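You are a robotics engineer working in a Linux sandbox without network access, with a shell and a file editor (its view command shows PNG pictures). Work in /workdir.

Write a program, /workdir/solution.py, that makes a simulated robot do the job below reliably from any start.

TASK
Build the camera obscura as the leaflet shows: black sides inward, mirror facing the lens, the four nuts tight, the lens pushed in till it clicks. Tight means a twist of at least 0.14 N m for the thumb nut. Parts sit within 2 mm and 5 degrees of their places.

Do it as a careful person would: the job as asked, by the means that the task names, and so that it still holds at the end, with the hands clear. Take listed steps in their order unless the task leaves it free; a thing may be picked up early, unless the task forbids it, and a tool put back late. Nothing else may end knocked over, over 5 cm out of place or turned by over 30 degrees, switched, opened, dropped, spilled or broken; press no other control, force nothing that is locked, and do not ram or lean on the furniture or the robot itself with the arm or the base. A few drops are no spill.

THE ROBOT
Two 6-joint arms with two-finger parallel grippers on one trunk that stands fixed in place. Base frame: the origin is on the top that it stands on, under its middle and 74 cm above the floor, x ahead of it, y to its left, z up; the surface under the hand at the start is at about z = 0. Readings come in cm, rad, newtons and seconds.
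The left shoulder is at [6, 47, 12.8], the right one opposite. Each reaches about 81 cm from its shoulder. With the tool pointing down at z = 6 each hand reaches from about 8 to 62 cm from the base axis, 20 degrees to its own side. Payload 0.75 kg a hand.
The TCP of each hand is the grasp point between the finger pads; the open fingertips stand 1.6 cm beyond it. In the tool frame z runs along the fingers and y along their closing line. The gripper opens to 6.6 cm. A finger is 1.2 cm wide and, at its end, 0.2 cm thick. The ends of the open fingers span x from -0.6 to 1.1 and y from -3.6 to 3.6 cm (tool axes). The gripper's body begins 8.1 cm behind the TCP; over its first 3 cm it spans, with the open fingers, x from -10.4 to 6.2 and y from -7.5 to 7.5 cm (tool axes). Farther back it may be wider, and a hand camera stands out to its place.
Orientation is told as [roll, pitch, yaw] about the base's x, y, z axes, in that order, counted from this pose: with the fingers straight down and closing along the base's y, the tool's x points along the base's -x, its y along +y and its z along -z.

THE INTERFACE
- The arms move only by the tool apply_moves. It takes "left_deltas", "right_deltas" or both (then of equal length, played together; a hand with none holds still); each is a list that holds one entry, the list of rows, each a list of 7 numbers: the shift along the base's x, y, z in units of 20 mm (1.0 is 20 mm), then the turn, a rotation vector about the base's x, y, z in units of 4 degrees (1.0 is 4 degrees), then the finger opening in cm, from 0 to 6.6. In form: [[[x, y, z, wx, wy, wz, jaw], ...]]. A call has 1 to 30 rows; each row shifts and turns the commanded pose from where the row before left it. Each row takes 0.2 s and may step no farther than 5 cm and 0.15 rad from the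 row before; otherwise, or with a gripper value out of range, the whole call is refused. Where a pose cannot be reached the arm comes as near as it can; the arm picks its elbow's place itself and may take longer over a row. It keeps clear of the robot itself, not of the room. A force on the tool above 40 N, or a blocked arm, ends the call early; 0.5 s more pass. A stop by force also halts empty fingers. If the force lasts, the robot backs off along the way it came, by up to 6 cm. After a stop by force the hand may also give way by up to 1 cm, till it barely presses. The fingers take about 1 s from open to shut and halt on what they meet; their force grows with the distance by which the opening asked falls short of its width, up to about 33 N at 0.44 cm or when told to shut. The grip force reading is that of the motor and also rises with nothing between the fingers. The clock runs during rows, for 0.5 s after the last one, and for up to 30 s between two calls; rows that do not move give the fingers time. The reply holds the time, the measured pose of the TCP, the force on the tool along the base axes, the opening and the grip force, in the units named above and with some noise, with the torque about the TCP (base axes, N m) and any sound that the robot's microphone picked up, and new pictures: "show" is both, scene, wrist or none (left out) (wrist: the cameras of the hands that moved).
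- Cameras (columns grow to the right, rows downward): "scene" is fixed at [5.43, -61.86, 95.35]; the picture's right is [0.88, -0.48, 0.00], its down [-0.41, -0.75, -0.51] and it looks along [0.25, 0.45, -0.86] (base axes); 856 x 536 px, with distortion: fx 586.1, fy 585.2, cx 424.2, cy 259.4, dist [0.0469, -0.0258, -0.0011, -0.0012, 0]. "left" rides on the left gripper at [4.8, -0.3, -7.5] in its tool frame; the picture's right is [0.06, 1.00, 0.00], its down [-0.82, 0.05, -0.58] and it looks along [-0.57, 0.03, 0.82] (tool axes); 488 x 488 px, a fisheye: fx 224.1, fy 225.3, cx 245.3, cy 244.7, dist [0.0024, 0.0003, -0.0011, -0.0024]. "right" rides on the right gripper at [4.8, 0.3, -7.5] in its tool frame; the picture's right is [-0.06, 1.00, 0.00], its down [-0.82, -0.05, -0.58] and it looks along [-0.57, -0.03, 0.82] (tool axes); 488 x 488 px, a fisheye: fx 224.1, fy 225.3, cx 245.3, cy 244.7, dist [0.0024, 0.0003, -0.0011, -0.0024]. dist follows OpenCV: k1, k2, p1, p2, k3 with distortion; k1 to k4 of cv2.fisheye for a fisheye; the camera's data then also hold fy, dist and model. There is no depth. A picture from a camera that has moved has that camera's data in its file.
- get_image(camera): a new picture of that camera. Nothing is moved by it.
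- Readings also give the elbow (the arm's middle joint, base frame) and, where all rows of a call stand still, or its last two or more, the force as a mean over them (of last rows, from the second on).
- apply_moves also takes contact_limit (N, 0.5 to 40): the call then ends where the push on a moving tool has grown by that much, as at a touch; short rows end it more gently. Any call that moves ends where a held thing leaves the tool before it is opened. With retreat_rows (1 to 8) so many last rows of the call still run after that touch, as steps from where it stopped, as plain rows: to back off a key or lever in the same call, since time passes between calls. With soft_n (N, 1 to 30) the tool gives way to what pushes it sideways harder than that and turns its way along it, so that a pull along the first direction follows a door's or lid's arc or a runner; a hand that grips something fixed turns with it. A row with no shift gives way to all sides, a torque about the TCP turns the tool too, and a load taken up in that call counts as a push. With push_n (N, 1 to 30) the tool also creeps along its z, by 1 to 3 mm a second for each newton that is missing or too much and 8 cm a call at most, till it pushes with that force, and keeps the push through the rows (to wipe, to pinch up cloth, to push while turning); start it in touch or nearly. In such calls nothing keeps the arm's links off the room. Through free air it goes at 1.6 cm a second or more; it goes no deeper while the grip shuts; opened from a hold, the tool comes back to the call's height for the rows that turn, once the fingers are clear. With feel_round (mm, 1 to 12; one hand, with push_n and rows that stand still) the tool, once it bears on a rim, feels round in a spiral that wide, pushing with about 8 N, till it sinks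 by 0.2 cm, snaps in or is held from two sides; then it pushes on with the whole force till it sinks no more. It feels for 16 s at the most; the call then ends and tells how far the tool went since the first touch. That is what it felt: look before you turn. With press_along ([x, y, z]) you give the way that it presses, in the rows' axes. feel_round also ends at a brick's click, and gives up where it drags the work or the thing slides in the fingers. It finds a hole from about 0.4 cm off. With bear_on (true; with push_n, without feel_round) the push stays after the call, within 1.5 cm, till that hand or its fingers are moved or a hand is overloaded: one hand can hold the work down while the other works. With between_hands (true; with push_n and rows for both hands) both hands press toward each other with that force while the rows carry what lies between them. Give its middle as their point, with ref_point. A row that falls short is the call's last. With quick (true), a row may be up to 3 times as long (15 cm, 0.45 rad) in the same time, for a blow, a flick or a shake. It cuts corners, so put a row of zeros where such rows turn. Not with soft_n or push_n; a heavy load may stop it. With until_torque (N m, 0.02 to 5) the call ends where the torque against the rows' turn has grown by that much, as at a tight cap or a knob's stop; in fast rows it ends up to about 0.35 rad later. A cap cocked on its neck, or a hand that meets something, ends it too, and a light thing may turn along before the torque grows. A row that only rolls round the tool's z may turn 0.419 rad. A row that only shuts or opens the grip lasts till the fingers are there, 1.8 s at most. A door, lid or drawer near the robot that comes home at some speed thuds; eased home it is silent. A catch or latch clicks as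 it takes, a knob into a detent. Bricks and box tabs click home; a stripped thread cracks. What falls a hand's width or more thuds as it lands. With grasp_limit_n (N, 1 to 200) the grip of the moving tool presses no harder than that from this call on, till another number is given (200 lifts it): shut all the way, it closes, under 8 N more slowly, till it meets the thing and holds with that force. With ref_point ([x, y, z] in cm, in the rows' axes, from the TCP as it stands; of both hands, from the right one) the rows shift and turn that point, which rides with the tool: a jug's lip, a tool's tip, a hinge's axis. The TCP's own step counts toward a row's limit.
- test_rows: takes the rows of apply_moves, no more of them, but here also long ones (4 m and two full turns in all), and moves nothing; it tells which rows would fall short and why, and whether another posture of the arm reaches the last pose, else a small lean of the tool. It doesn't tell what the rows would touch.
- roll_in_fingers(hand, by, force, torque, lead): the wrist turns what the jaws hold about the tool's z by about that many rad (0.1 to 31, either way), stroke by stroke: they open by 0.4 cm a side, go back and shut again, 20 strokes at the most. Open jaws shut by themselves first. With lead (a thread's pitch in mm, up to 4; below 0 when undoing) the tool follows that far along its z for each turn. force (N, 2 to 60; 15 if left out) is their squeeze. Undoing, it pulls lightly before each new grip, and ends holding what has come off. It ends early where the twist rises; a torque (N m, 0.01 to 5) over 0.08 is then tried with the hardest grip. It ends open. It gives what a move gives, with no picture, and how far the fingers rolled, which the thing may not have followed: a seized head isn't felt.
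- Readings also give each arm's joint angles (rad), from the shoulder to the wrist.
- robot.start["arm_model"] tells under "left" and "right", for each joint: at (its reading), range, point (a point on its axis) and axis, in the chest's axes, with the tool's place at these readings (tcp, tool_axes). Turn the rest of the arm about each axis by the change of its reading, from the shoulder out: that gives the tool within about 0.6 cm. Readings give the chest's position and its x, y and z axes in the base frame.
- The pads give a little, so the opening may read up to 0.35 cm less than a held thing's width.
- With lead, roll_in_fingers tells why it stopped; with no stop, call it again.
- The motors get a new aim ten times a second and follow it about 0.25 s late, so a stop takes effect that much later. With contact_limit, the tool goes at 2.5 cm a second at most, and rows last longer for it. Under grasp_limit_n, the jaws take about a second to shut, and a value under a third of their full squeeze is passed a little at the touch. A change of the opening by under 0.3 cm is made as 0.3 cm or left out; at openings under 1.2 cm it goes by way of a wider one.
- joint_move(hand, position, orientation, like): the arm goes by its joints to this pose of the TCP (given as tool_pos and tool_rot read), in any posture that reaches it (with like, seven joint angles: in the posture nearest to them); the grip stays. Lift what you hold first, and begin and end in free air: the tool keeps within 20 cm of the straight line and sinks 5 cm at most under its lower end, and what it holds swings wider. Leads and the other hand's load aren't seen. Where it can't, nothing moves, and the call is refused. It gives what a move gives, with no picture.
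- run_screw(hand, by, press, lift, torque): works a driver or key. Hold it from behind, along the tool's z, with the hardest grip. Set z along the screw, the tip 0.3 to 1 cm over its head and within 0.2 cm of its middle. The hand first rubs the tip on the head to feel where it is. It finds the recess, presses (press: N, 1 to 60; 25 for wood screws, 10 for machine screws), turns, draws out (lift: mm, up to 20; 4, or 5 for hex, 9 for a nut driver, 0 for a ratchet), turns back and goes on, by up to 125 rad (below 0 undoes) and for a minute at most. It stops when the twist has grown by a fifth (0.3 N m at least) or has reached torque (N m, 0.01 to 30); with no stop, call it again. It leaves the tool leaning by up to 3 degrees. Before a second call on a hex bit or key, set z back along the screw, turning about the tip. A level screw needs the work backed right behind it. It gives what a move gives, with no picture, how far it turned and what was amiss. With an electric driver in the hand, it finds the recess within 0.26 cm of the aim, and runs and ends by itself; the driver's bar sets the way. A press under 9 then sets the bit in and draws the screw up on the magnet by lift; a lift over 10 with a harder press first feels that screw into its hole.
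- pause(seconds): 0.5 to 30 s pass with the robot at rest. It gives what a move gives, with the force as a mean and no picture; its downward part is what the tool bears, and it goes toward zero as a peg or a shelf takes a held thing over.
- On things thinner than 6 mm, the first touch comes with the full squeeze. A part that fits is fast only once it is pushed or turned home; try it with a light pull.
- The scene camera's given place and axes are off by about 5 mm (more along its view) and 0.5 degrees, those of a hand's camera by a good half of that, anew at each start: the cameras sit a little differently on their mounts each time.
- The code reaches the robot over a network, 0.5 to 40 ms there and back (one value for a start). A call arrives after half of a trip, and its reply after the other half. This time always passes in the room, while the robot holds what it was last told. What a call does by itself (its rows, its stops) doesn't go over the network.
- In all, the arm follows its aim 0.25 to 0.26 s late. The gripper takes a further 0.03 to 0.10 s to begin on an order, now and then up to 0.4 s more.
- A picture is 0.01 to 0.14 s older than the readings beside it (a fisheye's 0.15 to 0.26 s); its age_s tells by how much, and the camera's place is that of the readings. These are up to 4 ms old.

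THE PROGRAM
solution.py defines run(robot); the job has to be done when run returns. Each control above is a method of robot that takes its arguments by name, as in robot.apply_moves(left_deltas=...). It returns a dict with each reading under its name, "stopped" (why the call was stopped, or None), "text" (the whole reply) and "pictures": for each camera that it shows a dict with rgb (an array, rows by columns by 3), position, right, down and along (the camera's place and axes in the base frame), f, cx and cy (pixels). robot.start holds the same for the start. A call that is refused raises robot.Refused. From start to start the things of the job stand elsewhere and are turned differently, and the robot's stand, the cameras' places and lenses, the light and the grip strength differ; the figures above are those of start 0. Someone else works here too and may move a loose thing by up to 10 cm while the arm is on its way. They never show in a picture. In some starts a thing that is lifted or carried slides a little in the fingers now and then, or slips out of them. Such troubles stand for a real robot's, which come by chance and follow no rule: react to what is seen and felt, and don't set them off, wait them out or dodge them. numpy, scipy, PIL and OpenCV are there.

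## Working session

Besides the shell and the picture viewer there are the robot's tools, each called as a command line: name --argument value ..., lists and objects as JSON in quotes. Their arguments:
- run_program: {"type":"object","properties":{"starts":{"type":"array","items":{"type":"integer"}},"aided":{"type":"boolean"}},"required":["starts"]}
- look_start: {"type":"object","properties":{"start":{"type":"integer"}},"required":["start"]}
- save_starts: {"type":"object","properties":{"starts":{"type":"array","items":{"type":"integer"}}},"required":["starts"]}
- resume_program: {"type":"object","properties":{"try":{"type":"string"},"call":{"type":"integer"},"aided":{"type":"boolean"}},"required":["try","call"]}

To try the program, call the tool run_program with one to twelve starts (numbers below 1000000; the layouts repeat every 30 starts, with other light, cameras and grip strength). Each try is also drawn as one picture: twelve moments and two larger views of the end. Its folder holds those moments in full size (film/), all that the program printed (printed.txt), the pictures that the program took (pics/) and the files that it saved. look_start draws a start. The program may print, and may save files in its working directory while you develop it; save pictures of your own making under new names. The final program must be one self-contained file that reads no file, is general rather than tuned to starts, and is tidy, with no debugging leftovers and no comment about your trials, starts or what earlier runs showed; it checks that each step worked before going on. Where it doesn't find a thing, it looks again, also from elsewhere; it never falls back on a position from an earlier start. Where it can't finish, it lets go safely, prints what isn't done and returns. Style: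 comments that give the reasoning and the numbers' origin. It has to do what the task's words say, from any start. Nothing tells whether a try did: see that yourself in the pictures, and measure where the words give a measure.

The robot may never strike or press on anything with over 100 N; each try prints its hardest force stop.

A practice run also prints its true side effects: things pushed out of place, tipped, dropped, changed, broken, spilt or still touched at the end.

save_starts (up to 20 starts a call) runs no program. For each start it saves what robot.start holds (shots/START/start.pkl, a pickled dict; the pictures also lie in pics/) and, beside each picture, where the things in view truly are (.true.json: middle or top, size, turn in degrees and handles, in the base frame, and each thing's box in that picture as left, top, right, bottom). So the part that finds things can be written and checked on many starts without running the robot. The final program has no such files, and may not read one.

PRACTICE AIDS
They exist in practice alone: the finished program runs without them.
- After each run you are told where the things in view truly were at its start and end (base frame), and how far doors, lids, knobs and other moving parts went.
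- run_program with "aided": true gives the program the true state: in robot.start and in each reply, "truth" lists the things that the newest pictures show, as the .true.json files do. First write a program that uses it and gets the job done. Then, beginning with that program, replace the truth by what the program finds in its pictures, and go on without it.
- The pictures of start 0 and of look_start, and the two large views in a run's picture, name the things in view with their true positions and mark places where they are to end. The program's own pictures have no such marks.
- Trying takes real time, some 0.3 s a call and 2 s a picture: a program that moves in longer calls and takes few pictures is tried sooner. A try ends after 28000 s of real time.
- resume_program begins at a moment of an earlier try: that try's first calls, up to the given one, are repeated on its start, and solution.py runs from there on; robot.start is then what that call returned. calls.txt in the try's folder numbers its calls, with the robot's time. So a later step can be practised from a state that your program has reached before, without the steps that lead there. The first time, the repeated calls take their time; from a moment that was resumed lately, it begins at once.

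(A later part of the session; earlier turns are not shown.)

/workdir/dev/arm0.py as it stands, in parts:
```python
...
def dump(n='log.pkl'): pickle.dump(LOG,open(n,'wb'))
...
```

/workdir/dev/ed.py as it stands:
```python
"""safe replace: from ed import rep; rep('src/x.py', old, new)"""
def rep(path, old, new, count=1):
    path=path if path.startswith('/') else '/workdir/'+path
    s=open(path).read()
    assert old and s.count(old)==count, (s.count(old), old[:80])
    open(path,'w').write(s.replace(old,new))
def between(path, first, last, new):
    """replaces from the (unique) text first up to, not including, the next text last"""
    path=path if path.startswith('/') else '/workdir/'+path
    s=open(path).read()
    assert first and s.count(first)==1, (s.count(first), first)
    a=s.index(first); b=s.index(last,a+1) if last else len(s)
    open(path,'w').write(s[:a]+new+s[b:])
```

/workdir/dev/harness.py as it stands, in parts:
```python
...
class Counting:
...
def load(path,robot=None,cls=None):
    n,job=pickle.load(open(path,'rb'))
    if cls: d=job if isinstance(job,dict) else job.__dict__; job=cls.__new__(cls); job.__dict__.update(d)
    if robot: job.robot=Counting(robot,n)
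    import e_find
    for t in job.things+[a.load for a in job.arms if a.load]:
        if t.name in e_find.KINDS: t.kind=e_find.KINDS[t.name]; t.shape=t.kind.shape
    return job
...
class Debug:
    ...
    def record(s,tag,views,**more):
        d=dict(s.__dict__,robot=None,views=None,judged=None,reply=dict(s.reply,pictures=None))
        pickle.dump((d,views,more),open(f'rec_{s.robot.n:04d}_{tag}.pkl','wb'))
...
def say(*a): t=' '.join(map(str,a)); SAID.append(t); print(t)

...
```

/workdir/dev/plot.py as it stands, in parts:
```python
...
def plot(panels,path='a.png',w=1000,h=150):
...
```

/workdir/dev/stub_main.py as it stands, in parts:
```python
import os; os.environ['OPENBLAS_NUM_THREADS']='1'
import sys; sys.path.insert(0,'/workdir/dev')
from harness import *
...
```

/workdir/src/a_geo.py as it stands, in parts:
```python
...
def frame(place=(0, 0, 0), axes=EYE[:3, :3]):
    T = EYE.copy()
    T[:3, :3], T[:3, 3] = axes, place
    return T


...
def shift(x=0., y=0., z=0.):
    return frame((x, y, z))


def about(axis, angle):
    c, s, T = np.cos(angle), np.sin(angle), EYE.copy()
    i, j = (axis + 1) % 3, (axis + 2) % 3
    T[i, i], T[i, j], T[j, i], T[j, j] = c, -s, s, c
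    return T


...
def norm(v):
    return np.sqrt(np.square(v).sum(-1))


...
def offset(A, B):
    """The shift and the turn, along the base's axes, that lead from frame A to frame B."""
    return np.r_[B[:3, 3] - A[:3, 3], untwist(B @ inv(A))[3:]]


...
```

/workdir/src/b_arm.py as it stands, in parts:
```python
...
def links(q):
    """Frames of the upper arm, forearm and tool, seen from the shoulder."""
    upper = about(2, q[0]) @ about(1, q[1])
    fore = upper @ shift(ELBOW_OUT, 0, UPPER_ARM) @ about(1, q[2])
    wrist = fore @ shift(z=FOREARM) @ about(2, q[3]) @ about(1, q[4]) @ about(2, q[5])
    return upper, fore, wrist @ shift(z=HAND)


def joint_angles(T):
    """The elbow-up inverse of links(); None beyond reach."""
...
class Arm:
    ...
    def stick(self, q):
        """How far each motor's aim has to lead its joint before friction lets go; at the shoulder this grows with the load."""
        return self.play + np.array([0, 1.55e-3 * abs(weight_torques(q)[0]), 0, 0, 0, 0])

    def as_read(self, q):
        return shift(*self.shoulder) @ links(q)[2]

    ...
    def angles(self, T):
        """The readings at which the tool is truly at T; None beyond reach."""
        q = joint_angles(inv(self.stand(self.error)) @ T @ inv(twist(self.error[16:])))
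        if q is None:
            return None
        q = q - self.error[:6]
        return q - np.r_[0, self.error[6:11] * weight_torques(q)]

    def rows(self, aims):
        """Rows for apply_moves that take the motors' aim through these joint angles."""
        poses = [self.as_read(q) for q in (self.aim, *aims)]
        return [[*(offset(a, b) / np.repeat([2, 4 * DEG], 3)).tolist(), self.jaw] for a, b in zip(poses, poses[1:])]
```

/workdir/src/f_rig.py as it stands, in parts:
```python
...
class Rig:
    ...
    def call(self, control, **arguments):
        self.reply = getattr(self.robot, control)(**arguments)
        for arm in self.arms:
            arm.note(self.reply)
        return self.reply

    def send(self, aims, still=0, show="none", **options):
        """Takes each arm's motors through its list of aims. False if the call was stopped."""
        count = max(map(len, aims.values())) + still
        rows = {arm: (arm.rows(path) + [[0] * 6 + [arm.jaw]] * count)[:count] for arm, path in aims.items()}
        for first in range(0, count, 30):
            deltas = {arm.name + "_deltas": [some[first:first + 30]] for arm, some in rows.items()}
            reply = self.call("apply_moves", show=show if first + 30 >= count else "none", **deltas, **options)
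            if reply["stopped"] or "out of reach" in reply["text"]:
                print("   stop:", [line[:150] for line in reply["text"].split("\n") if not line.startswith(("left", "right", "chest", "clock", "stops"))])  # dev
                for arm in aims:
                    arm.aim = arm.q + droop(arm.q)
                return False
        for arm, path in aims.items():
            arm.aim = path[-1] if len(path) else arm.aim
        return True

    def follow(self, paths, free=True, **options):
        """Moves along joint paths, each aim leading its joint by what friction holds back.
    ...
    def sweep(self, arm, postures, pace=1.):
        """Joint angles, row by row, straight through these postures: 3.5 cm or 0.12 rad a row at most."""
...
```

```bash
cd /workdir; grep -v hover runs/039_start24/log.txt | cut -c1-170 | sed -n '1,200p' | awk 'NR>=10' | grep -v "at grasp\|shut\|take" | head -110
```

```text
  gate 8.9 dab h 8.78 want [-0.2 -0.3] over [-0.8 -0.1] landed [-0.7 -0.1] [-3.7, -6.2, 11.7]
  gate 8.9 dab h 8.75 want [ 0.5 -0.3] over [ 0.7 -0.3] landed [ 0.9 -0.1] [-4.4, -6.2, 8.6]
  gate 8.9 dab h 8.74 want [-0.3 -1. ] over [ 0.7 -0.1] landed [ 0.4 -0.3] [-5.2, -7.3, 9.1]
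  gate 8.9 dab h 8.74 want [-0.7  1. ] over [-1.3  0.8] landed [-1.   0.7] [-3.9, -6.6, 8.7]
  gate 8.9 dab h 8.75 want [-0.4 -1.4] over [0.6 0.1] landed [0.4 0.1] [-5.7, -2.2, 10.4]
  gate 8.9 dab h 8.73 want [-0.3 -1.5] over [-0.1 -0.5] landed [ 0.2 -0.5] [-5.7, -4.1, 9.0]
  gate 8.9 dab h 8.32 want [0.3 1.6] over [0.2 0.7] landed [ 0.3 -0.5] [-0.2, 0.1, 3.4]
   120    slide 6.82 h 6.84 off mm [ 0.6 -1.1  0. ] deg [-0.4 -0.1 -0. ] Fz 4.6 gap 2.13
   121    slide 5.32 h 5.31 off mm [ 0.6 -1.1  0. ] deg [-0.1 -0.1 -0.1] Fz 5.0 gap 2.13
   122    slide 3.82 h 3.83 off mm [ 0.9 -1.3  0. ] deg [-0.1  0.1  0.1] Fz 6.0 gap 2.13
   123    slide 2.32 h 2.49 off mm [ 0.  -1.2  0. ] deg [-0.1  0.5 -0. ] Fz 6.5 gap 2.13
   124    slide 0.82 h 0.99 off mm [-0.4 -1.1  0. ] deg [0.  0.7 0. ] Fz 5.6 gap 2.13
post r True +1111111+ h 0.47 [-0.7  0.3  0. ] 125
   127 build 0.65 mm [-0.3  0.6 -0.7] deg [-0.   0.  -0.1]
   127 post 0.47 0.47 mm [-0.4 -1.4  1.2] deg [-0.7  0.5 -0.7]
  rattle 0 seen [1.  0.2 1.2] [-0. -1. -1.] true z 0.0 tilt 0
   131 post 0.70 0.83 0.74 0.60 mm [0.1 0.4 0.1] deg [-0.4  0.1 90.2]
   132 post 0.80 0.69 0.60 0.71 mm [0.1 0.2 0.2] deg [-0.   0.   0.5]
   135 post 0.78 0.69 0.60 0.71 mm [-0.1  0.3  0.5] deg [-0.   0.  -0.3]
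   144 build 0.78 mm [0.5 0.2 0.6] deg [-0.   0.   0.1]
   147 build 0.78 mm [-0.5 -0.1 -0. ] deg [ 0.  0. -0.]
  gate 9.6 dab h 9.67 want [0. 0.] over [ 0.1 -0.1] landed [2.1 0.8] [1.7, -5.6, 17.9]
  gate 9.6 dab h 8.72 want [-0. -0.] over [-0.  -0.2] landed [ 0.4 -0.6] [-2.6, 7.5, -2.1]
  gate 8.9 dab h 8.86 want [ 0.  -0.2] over [ 0.1 -0.4] landed [-0.6 -1.2] [0.0, 1.6, 13.0]
  gate 8.9 dab h 7.80 want [0.2 0. ] over [0.1 0.4] landed [0.1 0.5] [0.1, -1.5, 3.9]
   161    slide 6.30 h 6.20 off mm [-1.8 -1.  -0. ] deg [ 0.1  0.3 -0.4] Fz 2.3 gap 2.13
   162    slide 4.80 h 4.61 off mm [-1.3 -0.8 -0. ] deg [ 0.1 -0.1 -0.1] Fz 5.1 gap 2.13
   163    slide 3.30 h 3.24 off mm [-0.8 -0.9 -0. ] deg [ 0.2 -0.5 -0. ] Fz 6.2 gap 2.13
   164    slide 1.80 h 1.77 off mm [-0.5 -0.8 -0. ] deg [ 0.2 -0.7 -0.1] Fz 6.8 gap 2.13
   165    slide 0.70 h 0.59 off mm [-1.  -0.5 -0. ] deg [ 0.4 -0.2 -0.2] Fz 0.5 gap 2.13
post l True 0+1+ h 0.22 [-0.9 -0.1  0. ] 166
   168 build 0.74 mm [0.2 0.3 0.3] deg [-0.  0.  0.]
   168 post 0.70 0.69 mm [ 0.4  1.1 -0.1] deg [ 0.3 -0.3 -0.6]
  rattle 0 seen [-0.9 -0.1 -0.1] [ 0.  0. -1.] true z 0.0 tilt 0
   172 post 0.67 0.55 0.67 0.76 mm [-1.1  1.5  0.2] deg [  0.1   0.  -90.6]
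   173 post 0.87 0.80 0.68 0.74 mm [ 0.7  0.2 -0. ] deg [-0.  -0.   0.6]
   175 post 0.81 0.75 0.64 0.70 mm [-0.1 -0.4  0.3] deg [-0.  -0.  -0.3]
   187 build 0.67 mm [-0.7 -1.  -0.6] deg [-0.  -0.  -0.2]
   191 build 0.67 mm [0.2 0.1 0.2] deg [-0. -0. -0.]
  gate 9.6 dab h 9.57 want [0. 0.] over [-2.5  0.8] landed [-1.5  1.1] [-2.5, 7.2, 8.0]
  gate 9.6 dab h 8.78 want [ 0.1 -0.1] over [ 0.2 -0.4] landed [ 0.6 -0.7] [-2.7, 5.7, 0.2]
  gate 8.9 dab h 7.92 want [ 0.2 -0.3] over [-0.1 -0.3] landed [-0.3 -0.3] [-1.3, 2.7, 1.4]
   204    slide 6.42 h 6.52 off mm [-0.7  0.2  0. ] deg [ 0.   0.1 -0.2] Fz 1.3 gap 2.1
   205    slide 4.92 h 4.91 off mm [-0.7 -0.5  0. ] deg [ 0.1 -0.2 -0.1] Fz 3.0 gap 2.1
   206    slide 3.42 h 3.63 off mm [-0.2 -0.   0. ] deg [ 0.6 -0.5 -0.2] Fz 4.4 gap 2.1
   207    slide 1.92 h 2.25 off mm [0.4 0.  0. ] deg [ 0.5 -0.8 -0.1] Fz 4.0 gap 2.1
   208    slide 0.70 h 1.05 off mm [0.3 0.1 0. ] deg [ 0.5 -0.8 -0.1] Fz 3.5 gap 2.1
post l True 0++ h 0.49 [ 0.  -0.2  0. ] 209
   211 build 0.64 mm [-0.2  0.4  0.5] deg [-0.  -0.   0.4]
   211 post 0.68 0.50 mm [0.6 1.2 0.3] deg [ 0.7  0.1 -1.1]
  rattle 0 seen [-0.9  0.6  0.3] [-0.  1. -1.] true z 0.0 tilt 0
   215 post 0.87 0.86 0.81 0.84 mm [ 0.9 -2.3  0.7] deg [ 0.  -0.  -0.3]
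   219 post 0.86 0.80 0.75 0.83 mm [-0.3  1.   0.3] deg [ 0.   0.  -0.5]
   230 build 0.66 mm [ 0.9 -0.1 -0.3] deg [ 0.   0.  -0.3]
   233 build 0.67 mm [-0.2  0.1  0.1] deg [0.  0.  0.1]
  gate 9.6 dab h 9.58 want [0. 0.] over [ 0.1 -1.1] landed [-0.7 -1.5] [-0.2, 5.3, 8.0]
  gate 9.6 dab h 8.78 want [0.  0.1] over [1.2 0.7] landed [ 0.4 -0.1] [-0.3, 2.2, 3.5]
  gate 8.9 dab h 8.76 want [0.1 0. ] over [ 0.4 -0. ] landed [0.3 0.1] [-2.1, 13.4, 3.7]
  gate 8.9 dab h 8.74 want [-0.1 -0. ] over [ 0.4 -1. ] landed [ 0.1 -3.6] [-0.4, 5.1, 3.2]
  gate 8.9 dab h 9.52 want [-0.2 -0. ] over [-1.1 -1.7] landed [-0.9 -5.1] [-2.0, 10.8, 11.8]
  gate 9.6 dab h 9.54 want [0.1 0. ] over [0.6 0.8] landed [0.5 1. ] [-0.8, 7.4, 9.8]
  gate 9.6 dab h 9.52 want [ 0.1 -0.2] over [1.1 0.7] landed [ 1.1 -1.2] [2.9, -7.2, 15.4]
  gate 9.6 dab h 9.49 want [-0.1 -0.1] over [ 0.4 -0.5] landed [ 0.2 -1.8] [-2.8, 12.3, 5.9]
  gate 9.6 dab h 9.49 want [-0.1 -0. ] over [-0.5  0.6] landed [-0.4 -0.8] [-1.6, 9.9, 8.7]
  gate 9.6 dab h 9.46 want [0.1 0.2] over [-0.2  0.4] landed [ 0.3 -2.2] [1.7, -4.7, 12.3]
  gate 9.6 dab h 9.61 want [0.1 0.2] over [-0.3 -0.1] landed [-0.6 -0. ] [0.3, 4.3, 7.8]
  gate 9.6 dab h 9.62 want [0.7 0.1] over [1.1 0.3] landed [0.8 0.8] [1.4, -2.2, 10.4]
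  gate 9.6 dab h 9.55 want [ 0.6 -0.1] over [ 1.6 -0.3] landed [ 1.4 -2.9] [0.1, 1.5, 5.0]
  gate 9.6 dab h 9.60 want [ 0.6 -0.1] over [0.6 0.1] landed [ 1.4 -1.1] [-0.1, 8.3, 5.1]
  gate 9.6 dab h 9.60 want [-0.1  0.3] over [0.7 1.3] landed [0.6 0.6] [0.6, -0.4, 8.3]
  gate 9.6 dab h 9.58 want [-0.6  0.5] over [-0.8  0.4] landed [-0.4 -0.4] [-0.1, -1.4, 8.1]
  gate 9.6 dab h 9.56 want [-0.7  0.8] over [-0.8  1.2] landed [-0.3  1. ] [-0.3, 5.3, 7.1]
  gate 9.6 dab h 9.50 want [ 1. -0.] over [1. 0.] landed [ 0.7 -1.7] [-1.6, 13.1, 4.7]
  gate 9.6 dab h 9.48 want [-1.4  0.5] over [-1.8 -2.4] landed [-2.1 -3.4] [-0.5, 6.3, 7.0]
  gate 9.6 dab h 9.51 want [-1.4  0.5] over [-1.4  1.1] landed [-1.  -0.4] [-0.6, 2.0, 9.6]
  gate 9.6 dab h 9.48 want [1.2 0. ] over [1.3 0.2] landed [ 1.8 -1.7] [-2.9, 11.9, 2.2]
  gate 9.6 dab h 9.48 want [1.2 0.1] over [ 1.8 -0.9] landed [ 1.  -0.7] [0.4, 2.2, 8.8]
  gate 9.6 dab h 9.46 want [-1.4  0.7] over [0. 1.] landed [-0.4 -0.8] [0.2, 2.5, 8.4]
  gate 9.6 dab h 8.42 want [-1.4  0.8] over [-1.1  1.3] landed [1.1 1.3] [-0.2, 5.7, 0.5]
   339    slide 6.92 h 6.23 off mm [-5.6  3.7 -0.1] deg [-0.1  0.6  0.4] Fz 5.9 gap 2.1
   340    slide 5.42 h 4.83 off mm [-8.8  3.8 -0.1] deg [-0.1  1.   0.4] Fz 6.8 gap 2.1
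   341    slide 3.92 h 3.59 off mm [-9.9  4.  -0.1] deg [-0.1  0.9  0.2] Fz 5.5 gap 2.1
   342    slide 2.42 h 2.85 off mm [-5.8  4.3 -0.1] deg [-0.  -0.2  0.7] Fz 5.1 gap 2.1
   343    slide 0.92 h 0.80 off mm [-7.4  2.4 -0.1] deg [0.2 0.1 0.2] Fz 5.4 gap 2.1
   344    slide 0.70 h 0.76 off mm [-7.1  2.5 -0.1] deg [0.2 0.  0.3] Fz 3.4 gap 2.1
post l True 0+110000000000000000000+ h 0.60 [3.6 6.7 0. ] 345
   347 build 0.31 mm [-2.7 -0.3 -0.4] deg [ 0.  -0.   1.3]
   347 post 0.11 0.16 mm [-0.7  1.3  4.3] deg [-1.  -0.9 -1.7]
  rattle 0 seen [-1.7 -1.8  4.3] [ 1. -1. -2.] true z 0.9 tilt 8
   349 build 0.44 mm [-2.7 -0.7 -0.2] deg [ 0.  -0.   2.7]
   349 post 0.06 0.14 mm [-0.1 -3.4  4. ] deg [-0.8 -0.7  6. ]
  rattle 0.5 seen [ 2.9 -0.2  4. ] [ 1. -1.  6.] true z 0.8 tilt 7
   351 build 0.46 mm [-0.2 -1.2  0.4] deg [ 0.  -0.1  0.2]
   351 post 0.13 0.18 mm [-1.7 -2.6  2.9] deg [-1.9  2.9  5.7]
  rattle 0.6 seen [1.2 0.4 2.8] [-3. -2.  6.] true z 0.5 tilt 5
   353 build 0.55 mm [-0.  -2.2  1. ] deg [0.  0.1 0.6]
   353 post 0.10 0.11 mm [-1.3 -1.4 -0.2] deg [0.7 1.6 2.7]
  rattle 0.7 seen [ 1.9  0.1 -0.2] [-2.  0.  3.] true z 0.6 tilt 22
[step1] call 355 t=551 cpu=17
   357 side p 0.43 mm [-0.4 -0.8  0. ] deg [ 0.  -0.  -0.4]
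   359 side p 0.45 mm [-0.2 -0.3  0.6] deg [ 0.  -0.  -0.6]
   368 build 0.65 mm [ 0.   0.5 -0.9] deg [ 0.  -0.  -0.3]
   372 build 0.66 mm [-0.   0.1  0.1] deg [ 0.   0.  -0.1]
  gate 8.0 dab h 7.79 want [0.] over [-0.5] landed [0.4] [0.1, -1.1, 7.3]
  gate 8.0 dab h 7.73 want [-1.1] over [-1.1] landed [-1.5] [0.8, 0.2, 8.9]
  gate 8.0 dab h 7.56 want [1.7] over [1.2] landed [1.1] [-0.1, -0.3, 7.4]
  gate 7.2 dab h 7.58 want [1.3] over [1.2] landed [0.5] [1.0, 6.3, 15.9]
side r False 00+ h 7.58 [-4.3  0.2  0. ] 383
   384 build 0.66 mm [-1.9 -0.8 -0.3] deg [0. 0. 1.]
```

View /workdir/runs/039_start24/film.png

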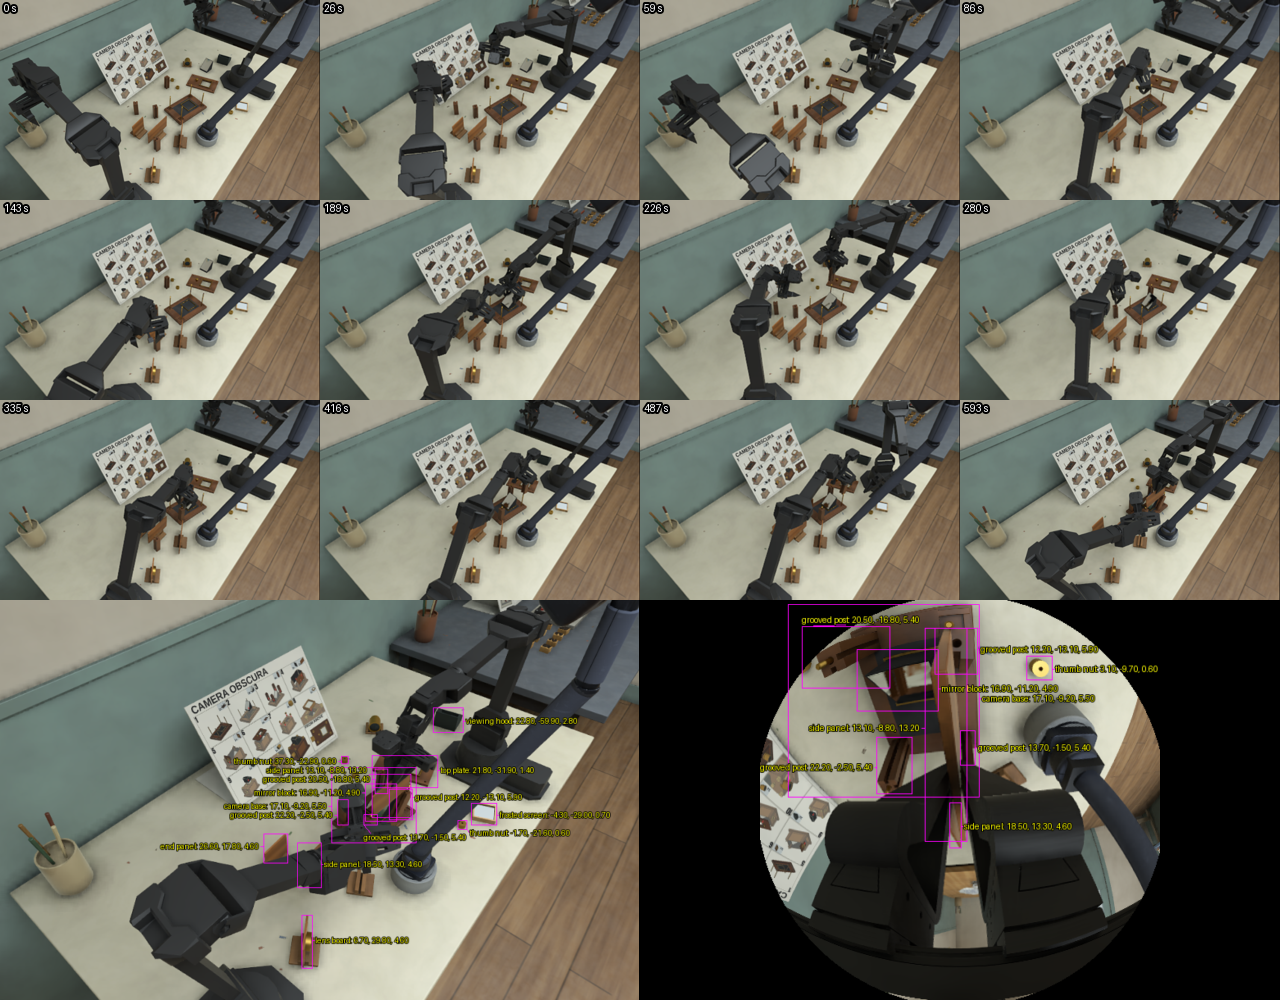

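```bash
cd /workdir
cp solution.py dev/stub_main.py; cat > solution.py <<'EOF'
import os; os.environ['OPENBLAS_NUM_THREADS']='1'
import sys; sys.path.insert(0,'/workdir/dev')
from harness import *
from i_hand import *
@quiet
def run(robot):
    job=Rig(Counting(robot)); L=[]
    def post(arm,r,lean):
        T=shift(*arm.shoulder[:2])@about(2,-arm.side*.9)@shift(r,0,22)@about(1,-lean*DEG)@DOWN
        return arm.angles(T)
    qs={job.left:post(job.left,57,25),job.right:post(job.right,36,0)}
    say({a.name:((q[2]-STRAIGHT)/DEG).round() for a,q in qs.items()})
    job.follow({a:job.sweep(a,[a.q,q]) for a,q in qs.items()},still=3)
    def rec(tag,rows):
        r=job.call('apply_moves',show='none',**{a.name+'_deltas':[[[*x,6.6] for x in rows(a)]] for a in job.arms})
        L.append((tag,{a.name:rows(a) for a in job.arms},{k:v for k,v in r.items() if k!='pictures'}))
    Z=[[0]*6]*5
    def step(a,dq): return [(offset(a.as_read(qs[a]),a.as_read(qs[a]+dq))/np.repeat([2,4*DEG],3)).tolist()]
    rec('still',lambda a:Z)
    # back to the middle of the dead zones
    d={a:step(a,-a.heading*a.stick(a.q)) for a in job.arms}
    rec('mid',lambda a:d[a]+Z)
    for k in range(6): rec('still',lambda a:Z)
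    for k in range(24): rec('tiny',lambda a:[[1e-3*(-1)**k,0,0,0,0,0]]+Z)
    for k in range(10): rec('tiny10',lambda a:[[1e-3*(-1)**j,0,0,0,0,0] for j in range(10)]+Z)
    for k in range(8): rec('tinyrot',lambda a:[[0,0,0,0,0,1e-3*(-1)**k]]+Z)
    for k in range(8): rec('micro',lambda a:[[1e-7*(-1)**k,0,0,0,0,0]]+Z)
    for j,s in ((1,.008),(2,.005),(4,.004),(0,.003)):
        for sg in [1]*5+[-1]*10+[1]*5: rec('j%d'%j,lambda a:step(a,sg*s*np.eye(6)[j])+Z)
    pickle.dump((L,{a.name:qs[a] for a in job.arms}),open('log.pkl','wb'))
    say(L[-1][2]['text'][-900:])
EOF
```

```text
(no output)
```

run_program --starts '[24]'

```text
start 24: the program ran to its end; ended at 257 s after 139 calls; force stops 0; side effects: none; picture: runs/040_start24/film.png
truly, at the start (base frame, cm): camera base middle [17.8, -8.7, 5.5], turned -102.0 degrees; mirror block middle [27.6, -45.2, 3.1], turned -94.0 degrees; grooved post middle [26.8, 5.2, 4.0], turned 148.0 degrees; grooved post middle [36.1, -16.0, 4.0], turned 80.0 degrees; grooved post middle [13.9, 19.2, 4.0], turned -11.0 degrees; grooved post middle [35.9, 9.7, 4.0], turned -45.0 degrees; side panel middle [7.9, 9.7, 4.6], turned -60.0 degrees; side panel middle [18.5, 13.3, 4.6], turned -90.0 degrees; end panel middle [26.6, 17.8, 4.6], turned -88.0 degrees; lens board middle [6.7, 29.8, 4.6], turned -56.0 degrees; top plate middle [21.8, -31.9, 1.4], turned -165.0 degrees; frosted screen middle [-4.3, -29.0, 0.7], turned -68.0 degrees; viewing hood middle [22.8, -59.9, 2.8], turned -81.0 degrees; thumb nut middle [37.3, -22.9, 0.6], turned 71.0 degrees; thumb nut middle [-1.7, -21.6, 0.6], turned 85.0 degrees; thumb nut middle [30.9, -19.6, 0.6], turned -100.0 degrees
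truly, at the end (base frame, cm): camera base middle [17.8, -8.7, 5.5], turned -102.0 degrees; mirror block middle [27.6, -45.2, 3.1], turned -94.0 degrees; grooved post middle [26.8, 5.2, 4.0], turned 148.0 degrees; grooved post middle [36.1, -16.0, 4.0], turned 80.0 degrees; grooved post middle [13.9, 19.2, 4.0], turned -11.0 degrees; grooved post middle [35.9, 9.7, 4.0], turned -45.0 degrees; side panel middle [7.9, 9.7, 4.6], turned -60.0 degrees; side panel middle [18.5, 13.3, 4.6], turned -90.0 degrees; end panel middle [26.6, 17.8, 4.6], turned -88.0 degrees; lens board middle [6.7, 29.8, 4.6], turned -56.0 degrees; top plate middle [21.8, -31.9, 1.4], turned -165.0 degrees; frosted screen middle [-4.3, -29.0, 0.7], turned -68.0 degrees; viewing hood middle [22.8, -59.9, 2.8], turned -81.0 degrees; thumb nut middle [3.1, -9.7, 0.6], turned 68.0 degrees; thumb nut middle [37.3, -22.9, 0.6], turned 71.0 degrees; thumb nut middle [-1.7, -21.6, 0.6], turned 85.0 degrees
{'left': np.float64(46.0), 'right': np.float64(80.0)}
: 257.3
left_tool_pos: [40.96, 2.28, 21.06]
left_tool_rot: [0.003, -0.421, -0.905]
left_wrist_force: [-3.7, 5.9, -3.8]
left_mean force: [-4.1, 4.99, -3.5]
left_wrist_torque: [-0.13, -0.05, -0.05]
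left_finger_gap: 6.61
left_grip_force: 0.1
left_joint angles: [0.909, 0.463, 0.0, 1.031, -0.007, 1.227, 0.007]
left_elbow: [17.49, 32.21, 37.0]
right_tool_pos: [28.44, -18.87, 21.84]
right_tool_rot: [0.002, 0.002, 0.895]
right_wrist_force: [2.7, 2.4, 2.9]
right_mean force: [1.88, 1.74, 1.89]
right_wrist_torque: [-0.14, 0.01, 0.03]
right_finger_gap: 6.61
right_grip_force: 0.1
right_joint angles: [0.897, 0.002, 0.0, 1.6, 0.002, 1.541, 0.0]
right_elbow: [9.81, -42.31, 42.79]
left joints allow a turn about the tool's z of: [2.967, -2.967]
right joints allow a turn about the tool's z of: [2.967, -2.967]
chest position: [0.0, -0.01, 12.8]
chest axes: [[1.0, 0.0, 0.0], [0.0, 1.0, 0.0], [0.0, 0.0, 1.0]]
```

```bash
cd /workdir/dev; cat > t31.py <<'EOF'
import sys; sys.path.insert(0,'/workdir/dev')
from harness import *
from i_hand import *
import matplotlib; matplotlib.use('Agg'); import matplotlib.pyplot as plt
EOF
python -c "import matplotlib" ; head -30 plot.py; cat > t31.py <<'EOF'
import sys; sys.path.insert(0,'/workdir/dev')
from harness import *
from i_hand import *
import plot
L,qs=pickle.load(open('/workdir/runs/040_start24/log.pkl','rb'))
S={'left':np.array([6,47,12.8]),'right':np.array([6,-47,12.8])}
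def jac(q): return np.array([offset(links(q)[2],links(q+s)[2]) for s in 1e-5*np.eye(6)]).T/1e-5
D={}
for n in qs:
    Q=[];Tau=[];C=[];P=[]; cmd=np.zeros(6)
    for tag,rows,r in L:
        T=frame(r[n+'_tool_pos']-S[n],Rotation.from_euler('xyz',r[n+'_tool_rot']).as_matrix())@DOWN
        q=joint_angles(T); J=jac(q); J[:3]/=100
        Q.append(q); Tau.append(-J.T@np.r_[r[n+'_mean force'],r[n+'_wrist_torque']])
        cmd=cmd+np.linalg.solve(jac(qs[n]),(np.sum(rows[n],0)*np.repeat([2,4*DEG],3))); C.append(cmd)
    D[n]=np.array(Q),np.array(Tau),np.array(C)
pickle.dump((D,[l[0] for l in L]),open('d31.pkl','wb'))
tags=np.array([l[0] for l in L])
for n,(Q,Tau,C) in D.items():
    for t in ('still','tiny','tiny10','tinyrot','micro'):
        i=np.nonzero(tags==t)[0]; i=i[i>1]
        print(n,t,'sd dq',(np.diff(Q,axis=0)[i-1].std(0)*1e3).round(1),'sd dtau',np.diff(Tau,axis=0)[i-1].std(0).round(2),'sd tau',Tau[i].std(0).round(2))
EOF
python t31.py
```

```text
import numpy as np, cv2
def plot(panels,path='a.png',w=1000,h=150):
    ims=[]
    for name,series in panels:
        im=np.full((h,w,3),255,np.uint8); al=np.concatenate([np.asarray(s,float) for s in series]); lo,hi=np.nanmin(al),np.nanmax(al)+1e-9
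        Y=lambda v:(h-8-(np.asarray(v)-lo)/(hi-lo)*(h-16))
        if lo<0<hi: cv2.line(im,(0,int(Y(0))),(w,int(Y(0))),(200,200,200))
        for s,c in zip(series,[(255,0,0),(0,0,255),(0,160,0),(0,0,0),(200,0,200)]):
            P=np.c_[np.linspace(40,w-5,len(s)),Y(s)].astype(np.int32); cv2.polylines(im,[P],False,c,1,cv2.LINE_AA)
            for p in P: cv2.circle(im,tuple(map(int,p)),2,c,-1)
        cv2.putText(im,f'{hi:.1f} {name}',(0,12),0,.4,(0,0,0)); cv2.putText(im,f'{lo:.1f}',(0,h-3),0,.4,(0,0,0)); im[-1]=0; ims.append(im)
    cv2.imwrite(path,np.vstack(ims))
left still sd dq [0.2 0.7 1.2 0.4 1.4 0.9] sd dtau [0.13 0.13 0.1  0.06 0.06 0.02] sd tau [0.07 0.25 0.4  0.04 0.26 0.01]
left tiny sd dq [0.1 0.6 1.2 0.1 1.3 0.4] sd dtau [0.08 0.15 0.12 0.03 0.06 0.02] sd tau [0.07 0.11 0.24 0.02 0.18 0.02]
left tiny10 sd dq [0.2 0.3 0.7 0.2 0.6 0.4] sd dtau [0.07 0.1  0.06 0.04 0.03 0.03] sd tau [0.04 0.06 0.05 0.03 0.04 0.02]
left tinyrot sd dq [0.1 0.1 0.2 0.1 0.2 0.1] sd dtau [0.07 0.1  0.06 0.02 0.04 0.01] sd tau [0.07 0.07 0.04 0.02 0.02 0.01]
left micro sd dq [0.  0.6 1.2 0.  1.2 0. ] sd dtau [0.13 0.07 0.06 0.06 0.04 0.03] sd tau [0.09 0.05 0.04 0.04 0.03 0.02]
right still sd dq [0.2 0.2 0.3 0.  0.2 0.2] sd dtau [0.04 0.06 0.02 0.06 0.03 0.04] sd tau [0.02 0.04 0.02 0.04 0.04 0.02]
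right tiny sd dq [0.3 0.1 0.3 0.4 0.2 0.3] sd dtau [0.07 0.07 0.07 0.04 0.03 0.03] sd tau [0.04 0.05 0.05 0.03 0.05 0.02]
right tiny10 sd dq [0.1 0.2 0.4 0.  0.2 0.1] sd dtau [0.07 0.06 0.05 0.03 0.03 0.03] sd tau [0.04 0.05 0.04 0.02 0.01 0.02]
right tinyrot sd dq [0. 0. 0. 0. 0. 0.] sd dtau [0.07 0.05 0.06 0.05 0.04 0.03] sd tau [0.04 0.03 0.04 0.03 0.03 0.02]
right micro sd dq [0.  0.4 0.4 0.  0.6 0. ] sd dtau [0.08 0.05 0.07 0.04 0.04 0.04] sd tau [0.06 0.03 0.06 0.04 0.03 0.03]Traceback (most recent call last):
  File "<string>", line 1, in <module>
    import matplotlib
ModuleNotFoundError: No module named 'matplotlib'
```

```bash
cd /workdir/dev; cat >> t31.py <<'EOF'
for n,(Q,Tau,C) in D.items():
    P=[]
    for j in (0,1,2,4):
        P.append((f'{n} j{j} q(blue) cmd(red) mrad',[(Q[:,j]-Q[8,j])*1e3,(C[:,j]-C[8,j])*1e3])); P.append((f'tau{j}',[Tau[:,j]]))
    plot.plot(P,n+'.png',w=760,h=125)
cv2.imwrite('/workdir/a.png',np.hstack([cv2.imread(n+'.png') for n in D]))
EOF
python t31.py >/dev/null
```

```text
(no output)
```

View /workdir/a.png

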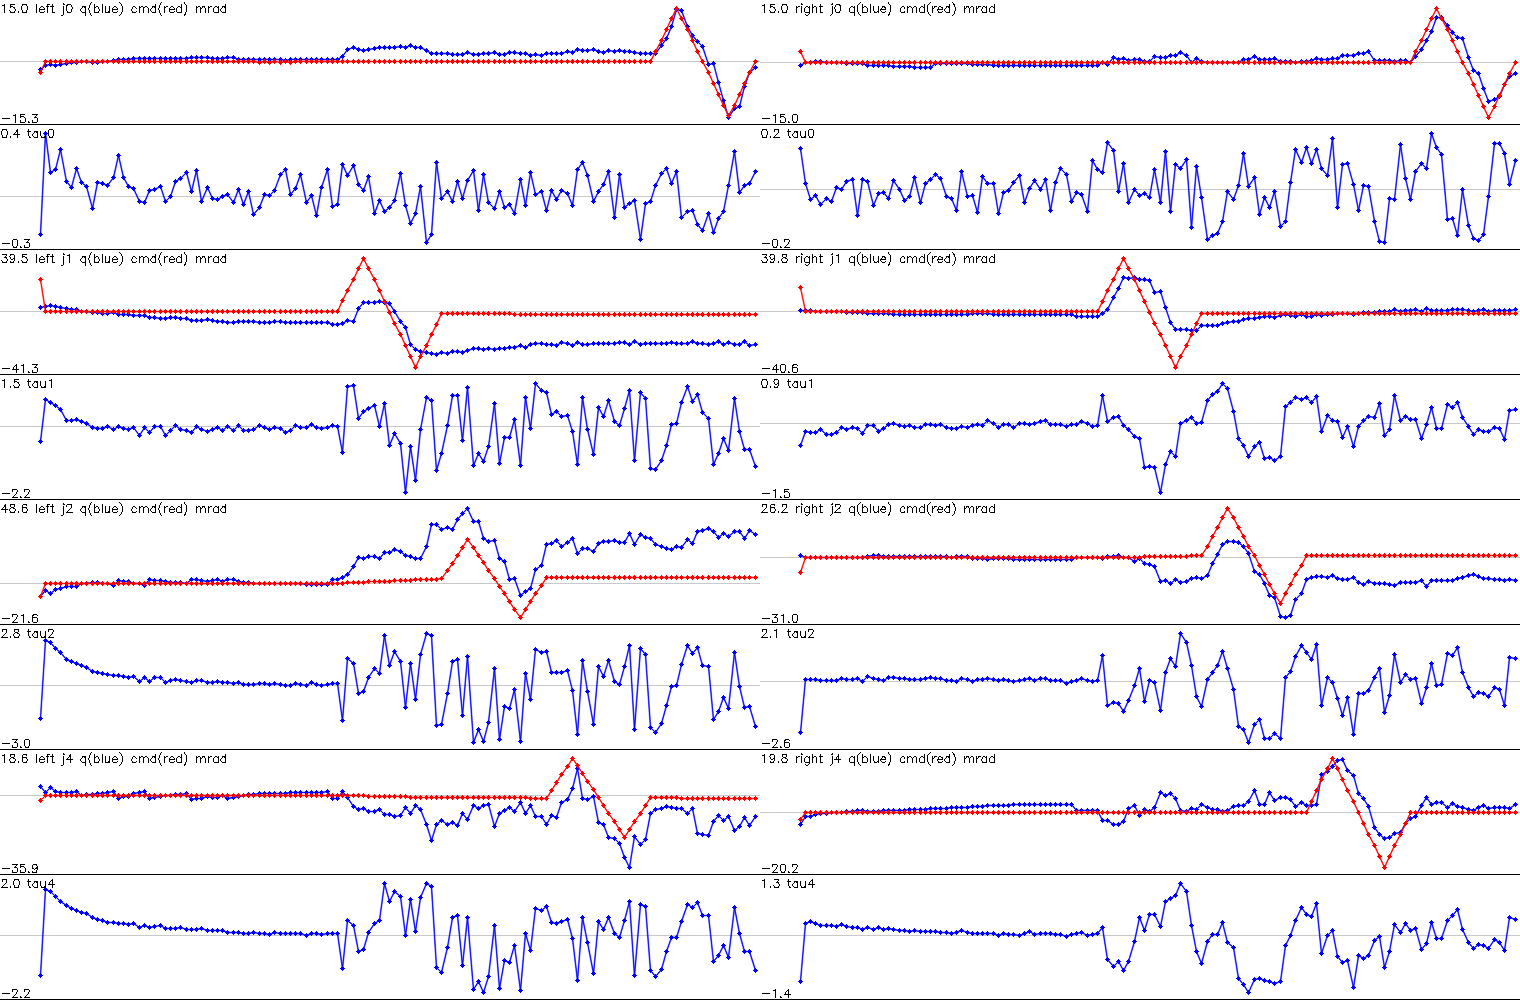

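```bash
cd /workdir; python - <<'EOF'
import sys; sys.path.insert(0,'/workdir/dev')
from ed import *
between('solution.py',"    for k in range(6): rec('still'","    pickle.dump(",'''    for k in range(10): rec('still',lambda a:Z*3)
    # waist only: size of a row in mm at the tool, rows per call
    for mm,n in ((.05,25),(.1,20),(.2,10),(.4,5),(.8,3),(2,1),(2,10)):
        for sg in (1,1,1,-1,-1,-1,-1,-1,-1,1,1,1):
            rec('%g x%d'%(mm,n),lambda a:step(a,sg*(1 if n*mm<5 else (-1)**len(L)*sg)*mm/10/norm(links(qs[a])[2][:2,3])*np.eye(6)[0])*n+Z)
    for deg,n in ((.02,20),(.1,10),(.5,2)):
        for sg in (1,1,-1,-1,-1,-1,1,1):
            rec('roll %g'%deg,lambda a:step(a,sg*deg*DEG*np.eye(6)[5])*n+Z)
''')
rep('solution.py',"    say(L[-1][2]['text'][-900:])\n","")
EOF
```

```text
(no output)
```

run_program --starts '[24]'

```text
start 24: the program ran to its end; ended at 435 s after 121 calls; force stops 0; side effects: none; picture: runs/041_start24/film.png
truly, at the start (base frame, cm): camera base middle [17.8, -8.7, 5.5], turned -102.0 degrees; mirror block middle [27.6, -45.2, 3.1], turned -94.0 degrees; grooved post middle [26.8, 5.2, 4.0], turned 148.0 degrees; grooved post middle [36.1, -16.0, 4.0], turned 80.0 degrees; grooved post middle [13.9, 19.2, 4.0], turned -11.0 degrees; grooved post middle [35.9, 9.7, 4.0], turned -45.0 degrees; side panel middle [7.9, 9.7, 4.6], turned -60.0 degrees; side panel middle [18.5, 13.3, 4.6], turned -90.0 degrees; end panel middle [26.6, 17.8, 4.6], turned -88.0 degrees; lens board middle [6.7, 29.8, 4.6], turned -56.0 degrees; top plate middle [21.8, -31.9, 1.4], turned -165.0 degrees; frosted screen middle [-4.3, -29.0, 0.7], turned -68.0 degrees; viewing hood middle [22.8, -59.9, 2.8], turned -81.0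 degrees; thumb nut middle [37.3, -22.9, 0.6], turned 71.0 degrees; thumb nut middle [-1.7, -21.6, 0.6], turned 85.0 degrees; thumb nut middle [30.9, -19.6, 0.6], turned -100.0 degrees
truly, at the end (base frame, cm): camera base middle [17.8, -8.7, 5.5], turned -102.0 degrees; mirror block middle [27.6, -45.2, 3.1], turned -94.0 degrees; grooved post middle [26.8, 5.2, 4.0], turned 148.0 degrees; grooved post middle [36.1, -16.0, 4.0], turned 80.0 degrees; grooved post middle [13.9, 19.2, 4.0], turned -11.0 degrees; grooved post middle [35.9, 9.7, 4.0], turned -45.0 degrees; side panel middle [7.9, 9.7, 4.6], turned -60.0 degrees; side panel middle [18.5, 13.3, 4.6], turned -90.0 degrees; end panel middle [26.6, 17.8, 4.6], turned -88.0 degrees; lens board middle [6.7, 29.8, 4.6], turned -56.0 degrees; top plate middle [21.8, -31.9, 1.4], turned -165.0 degrees; frosted screen middle [-4.3, -29.0, 0.7], turned -68.0 degrees; viewing hood middle [22.8, -59.9, 2.8], turned -81.0 degrees; thumb nut middle [3.1, -9.7, 0.6], turned 68.0 degrees; thumb nut middle [37.3, -22.9, 0.6], turned 71.0 degrees; thumb nut middle [-1.7, -21.6, 0.6], turned 85.0 degrees
{'left': np.float64(46.0), 'right': np.float64(80.0)}
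```

```bash
cd /workdir/dev; sed -i 's/040_start24/041_start24/; s/for t in (.still.,.tiny.,.tiny10.,.tinyrot.,.micro.)/for t in dict.fromkeys(tags[2:])/; s/for j in (0,1,2,4)/for j in (0,1,2,5)/' t31.py; python t31.py | cut -c1-130
```

```text
left still sd dq [0.3 0.8 1.5 0.2 1.8 0.5] sd dtau [0.09 0.13 0.16 0.03 0.1  0.02] sd tau [0.07 0.27 0.56 0.03 0.38 0.01]
left 0.05 x25 sd dq [0.9 0.9 4.5 2.4 3.6 5.4] sd dtau [0.18 0.98 1.6  0.06 0.93 0.03] sd tau [0.11 0.64 1.03 0.05 0.62 0.02]
left 0.1 x20 sd dq [5.  0.9 5.8 2.4 5.  4.4] sd dtau [0.15 1.17 2.11 0.04 1.33 0.03] sd tau [0.13 0.89 1.76 0.04 1.15 0.03]
left 0.2 x10 sd dq [3.7 0.7 3.6 1.3 3.1 2.5] sd dtau [0.19 1.08 2.   0.07 1.24 0.04] sd tau [0.16 0.68 1.27 0.04 0.81 0.03]
left 0.4 x5 sd dq [2.9 1.1 3.7 1.5 3.5 3.1] sd dtau [0.13 1.38 2.47 0.04 1.54 0.03] sd tau [0.15 0.91 1.66 0.06 1.05 0.02]
left 0.8 x3 sd dq [3.6 0.5 4.1 1.6 4.  3.3] sd dtau [0.2  1.35 2.51 0.08 1.57 0.03] sd tau [0.15 0.92 1.61 0.06 1.   0.02]
left 2 x1 sd dq [3.  1.  2.4 1.3 2.1 2.3] sd dtau [0.14 0.82 1.41 0.06 0.83 0.03] sd tau [0.13 0.77 1.3  0.05 0.77 0.03]
left 2 x10 sd dq [30.4  1.3  4.2  3.6  4.2  4.1] sd dtau [0.37 1.58 2.82 0.11 1.73 0.04] sd tau [0.2  0.89 1.56 0.06 0.96 0.02]
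left roll 0.02 sd dq [0.5 0.7 2.4 3.6 3.7 7.9] sd dtau [0.2  1.51 2.78 0.04 1.73 0.02] sd tau [0.12 0.87 1.57 0.03 0.98 0.02]
left roll 0.1 sd dq [ 0.4  1.1  5.   2.   5.5 16.5] sd dtau [0.29 0.97 1.5  0.11 0.86 0.04] sd tau [0.15 0.55 0.88 0.06 0.52 0.03]
left roll 0.5 sd dq [ 0.6  0.9  5.7  2.7  6.2 15.8] sd dtau [0.14 1.48 2.7  0.06 1.66 0.03] sd tau [0.08 0.99 1.8  0.04 1.11 0.03]
right still sd dq [0.3 0.2 0.2 0.  0.2 0.3] sd dtau [0.03 0.05 0.05 0.04 0.04 0.03] sd tau [0.02 0.07 0.03 0.02 0.06 0.02]
right 0.05 x25 sd dq [1.4 0.8 2.7 1.4 1.4 3.3] sd dtau [0.14 0.32 0.91 0.07 0.45 0.04] sd tau [0.08 0.26 0.67 0.05 0.3  0.03]
right 0.1 x20 sd dq [7.  0.9 1.5 2.1 2.  5. ] sd dtau [0.13 0.37 1.03 0.09 0.43 0.04] sd tau [0.13 0.3  0.88 0.09 0.39 0.03]
right 0.2 x10 sd dq [6.8 0.9 1.4 1.5 1.3 3.6] sd dtau [0.18 0.41 1.12 0.11 0.46 0.03] sd tau [0.14 0.3  0.88 0.08 0.41 0.03]
right 0.4 x5 sd dq [5.2 0.5 1.4 2.1 0.8 3.9] sd dtau [0.14 0.3  0.79 0.1  0.33 0.03] sd tau [0.12 0.25 0.7  0.08 0.28 0.02]
right 0.8 x3 sd dq [6.2 0.7 1.  2.1 1.1 2.4] sd dtau [0.18 0.29 0.88 0.07 0.4  0.03] sd tau [0.12 0.23 0.64 0.06 0.27 0.02]
right 2 x1 sd dq [6.  0.6 0.9 2.3 0.8 3.3] sd dtau [0.14 0.26 0.64 0.12 0.29 0.04] sd tau [0.16 0.26 0.64 0.11 0.24 0.02]
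right 2 x10 sd dq [52.4  1.2  1.7  1.8  3.3  5.1] sd dtau [0.26 0.53 1.47 0.17 0.6  0.05] sd tau [0.14 0.33 0.93 0.1  0.39 0.03]
right roll 0.02 sd dq [2.8 0.8 1.5 1.9 1.9 6.8] sd dtau [0.16 0.28 0.71 0.05 0.23 0.03] sd tau [0.09 0.16 0.45 0.04 0.19 0.03]
right roll 0.1 sd dq [ 1.3  0.5  0.3  2.3  0.9 15.5] sd dtau [0.2  0.16 0.44 0.04 0.1  0.03] sd tau [0.11 0.1  0.28 0.03 0.07 0.02
right roll 0.5 sd dq [ 0.8  0.6  0.7  1.6  2.1 15.5] sd dtau [0.25 0.38 0.99 0.05 0.42 0.03] sd tau [0.13 0.29 0.74 0.03 0.31 0.02
```

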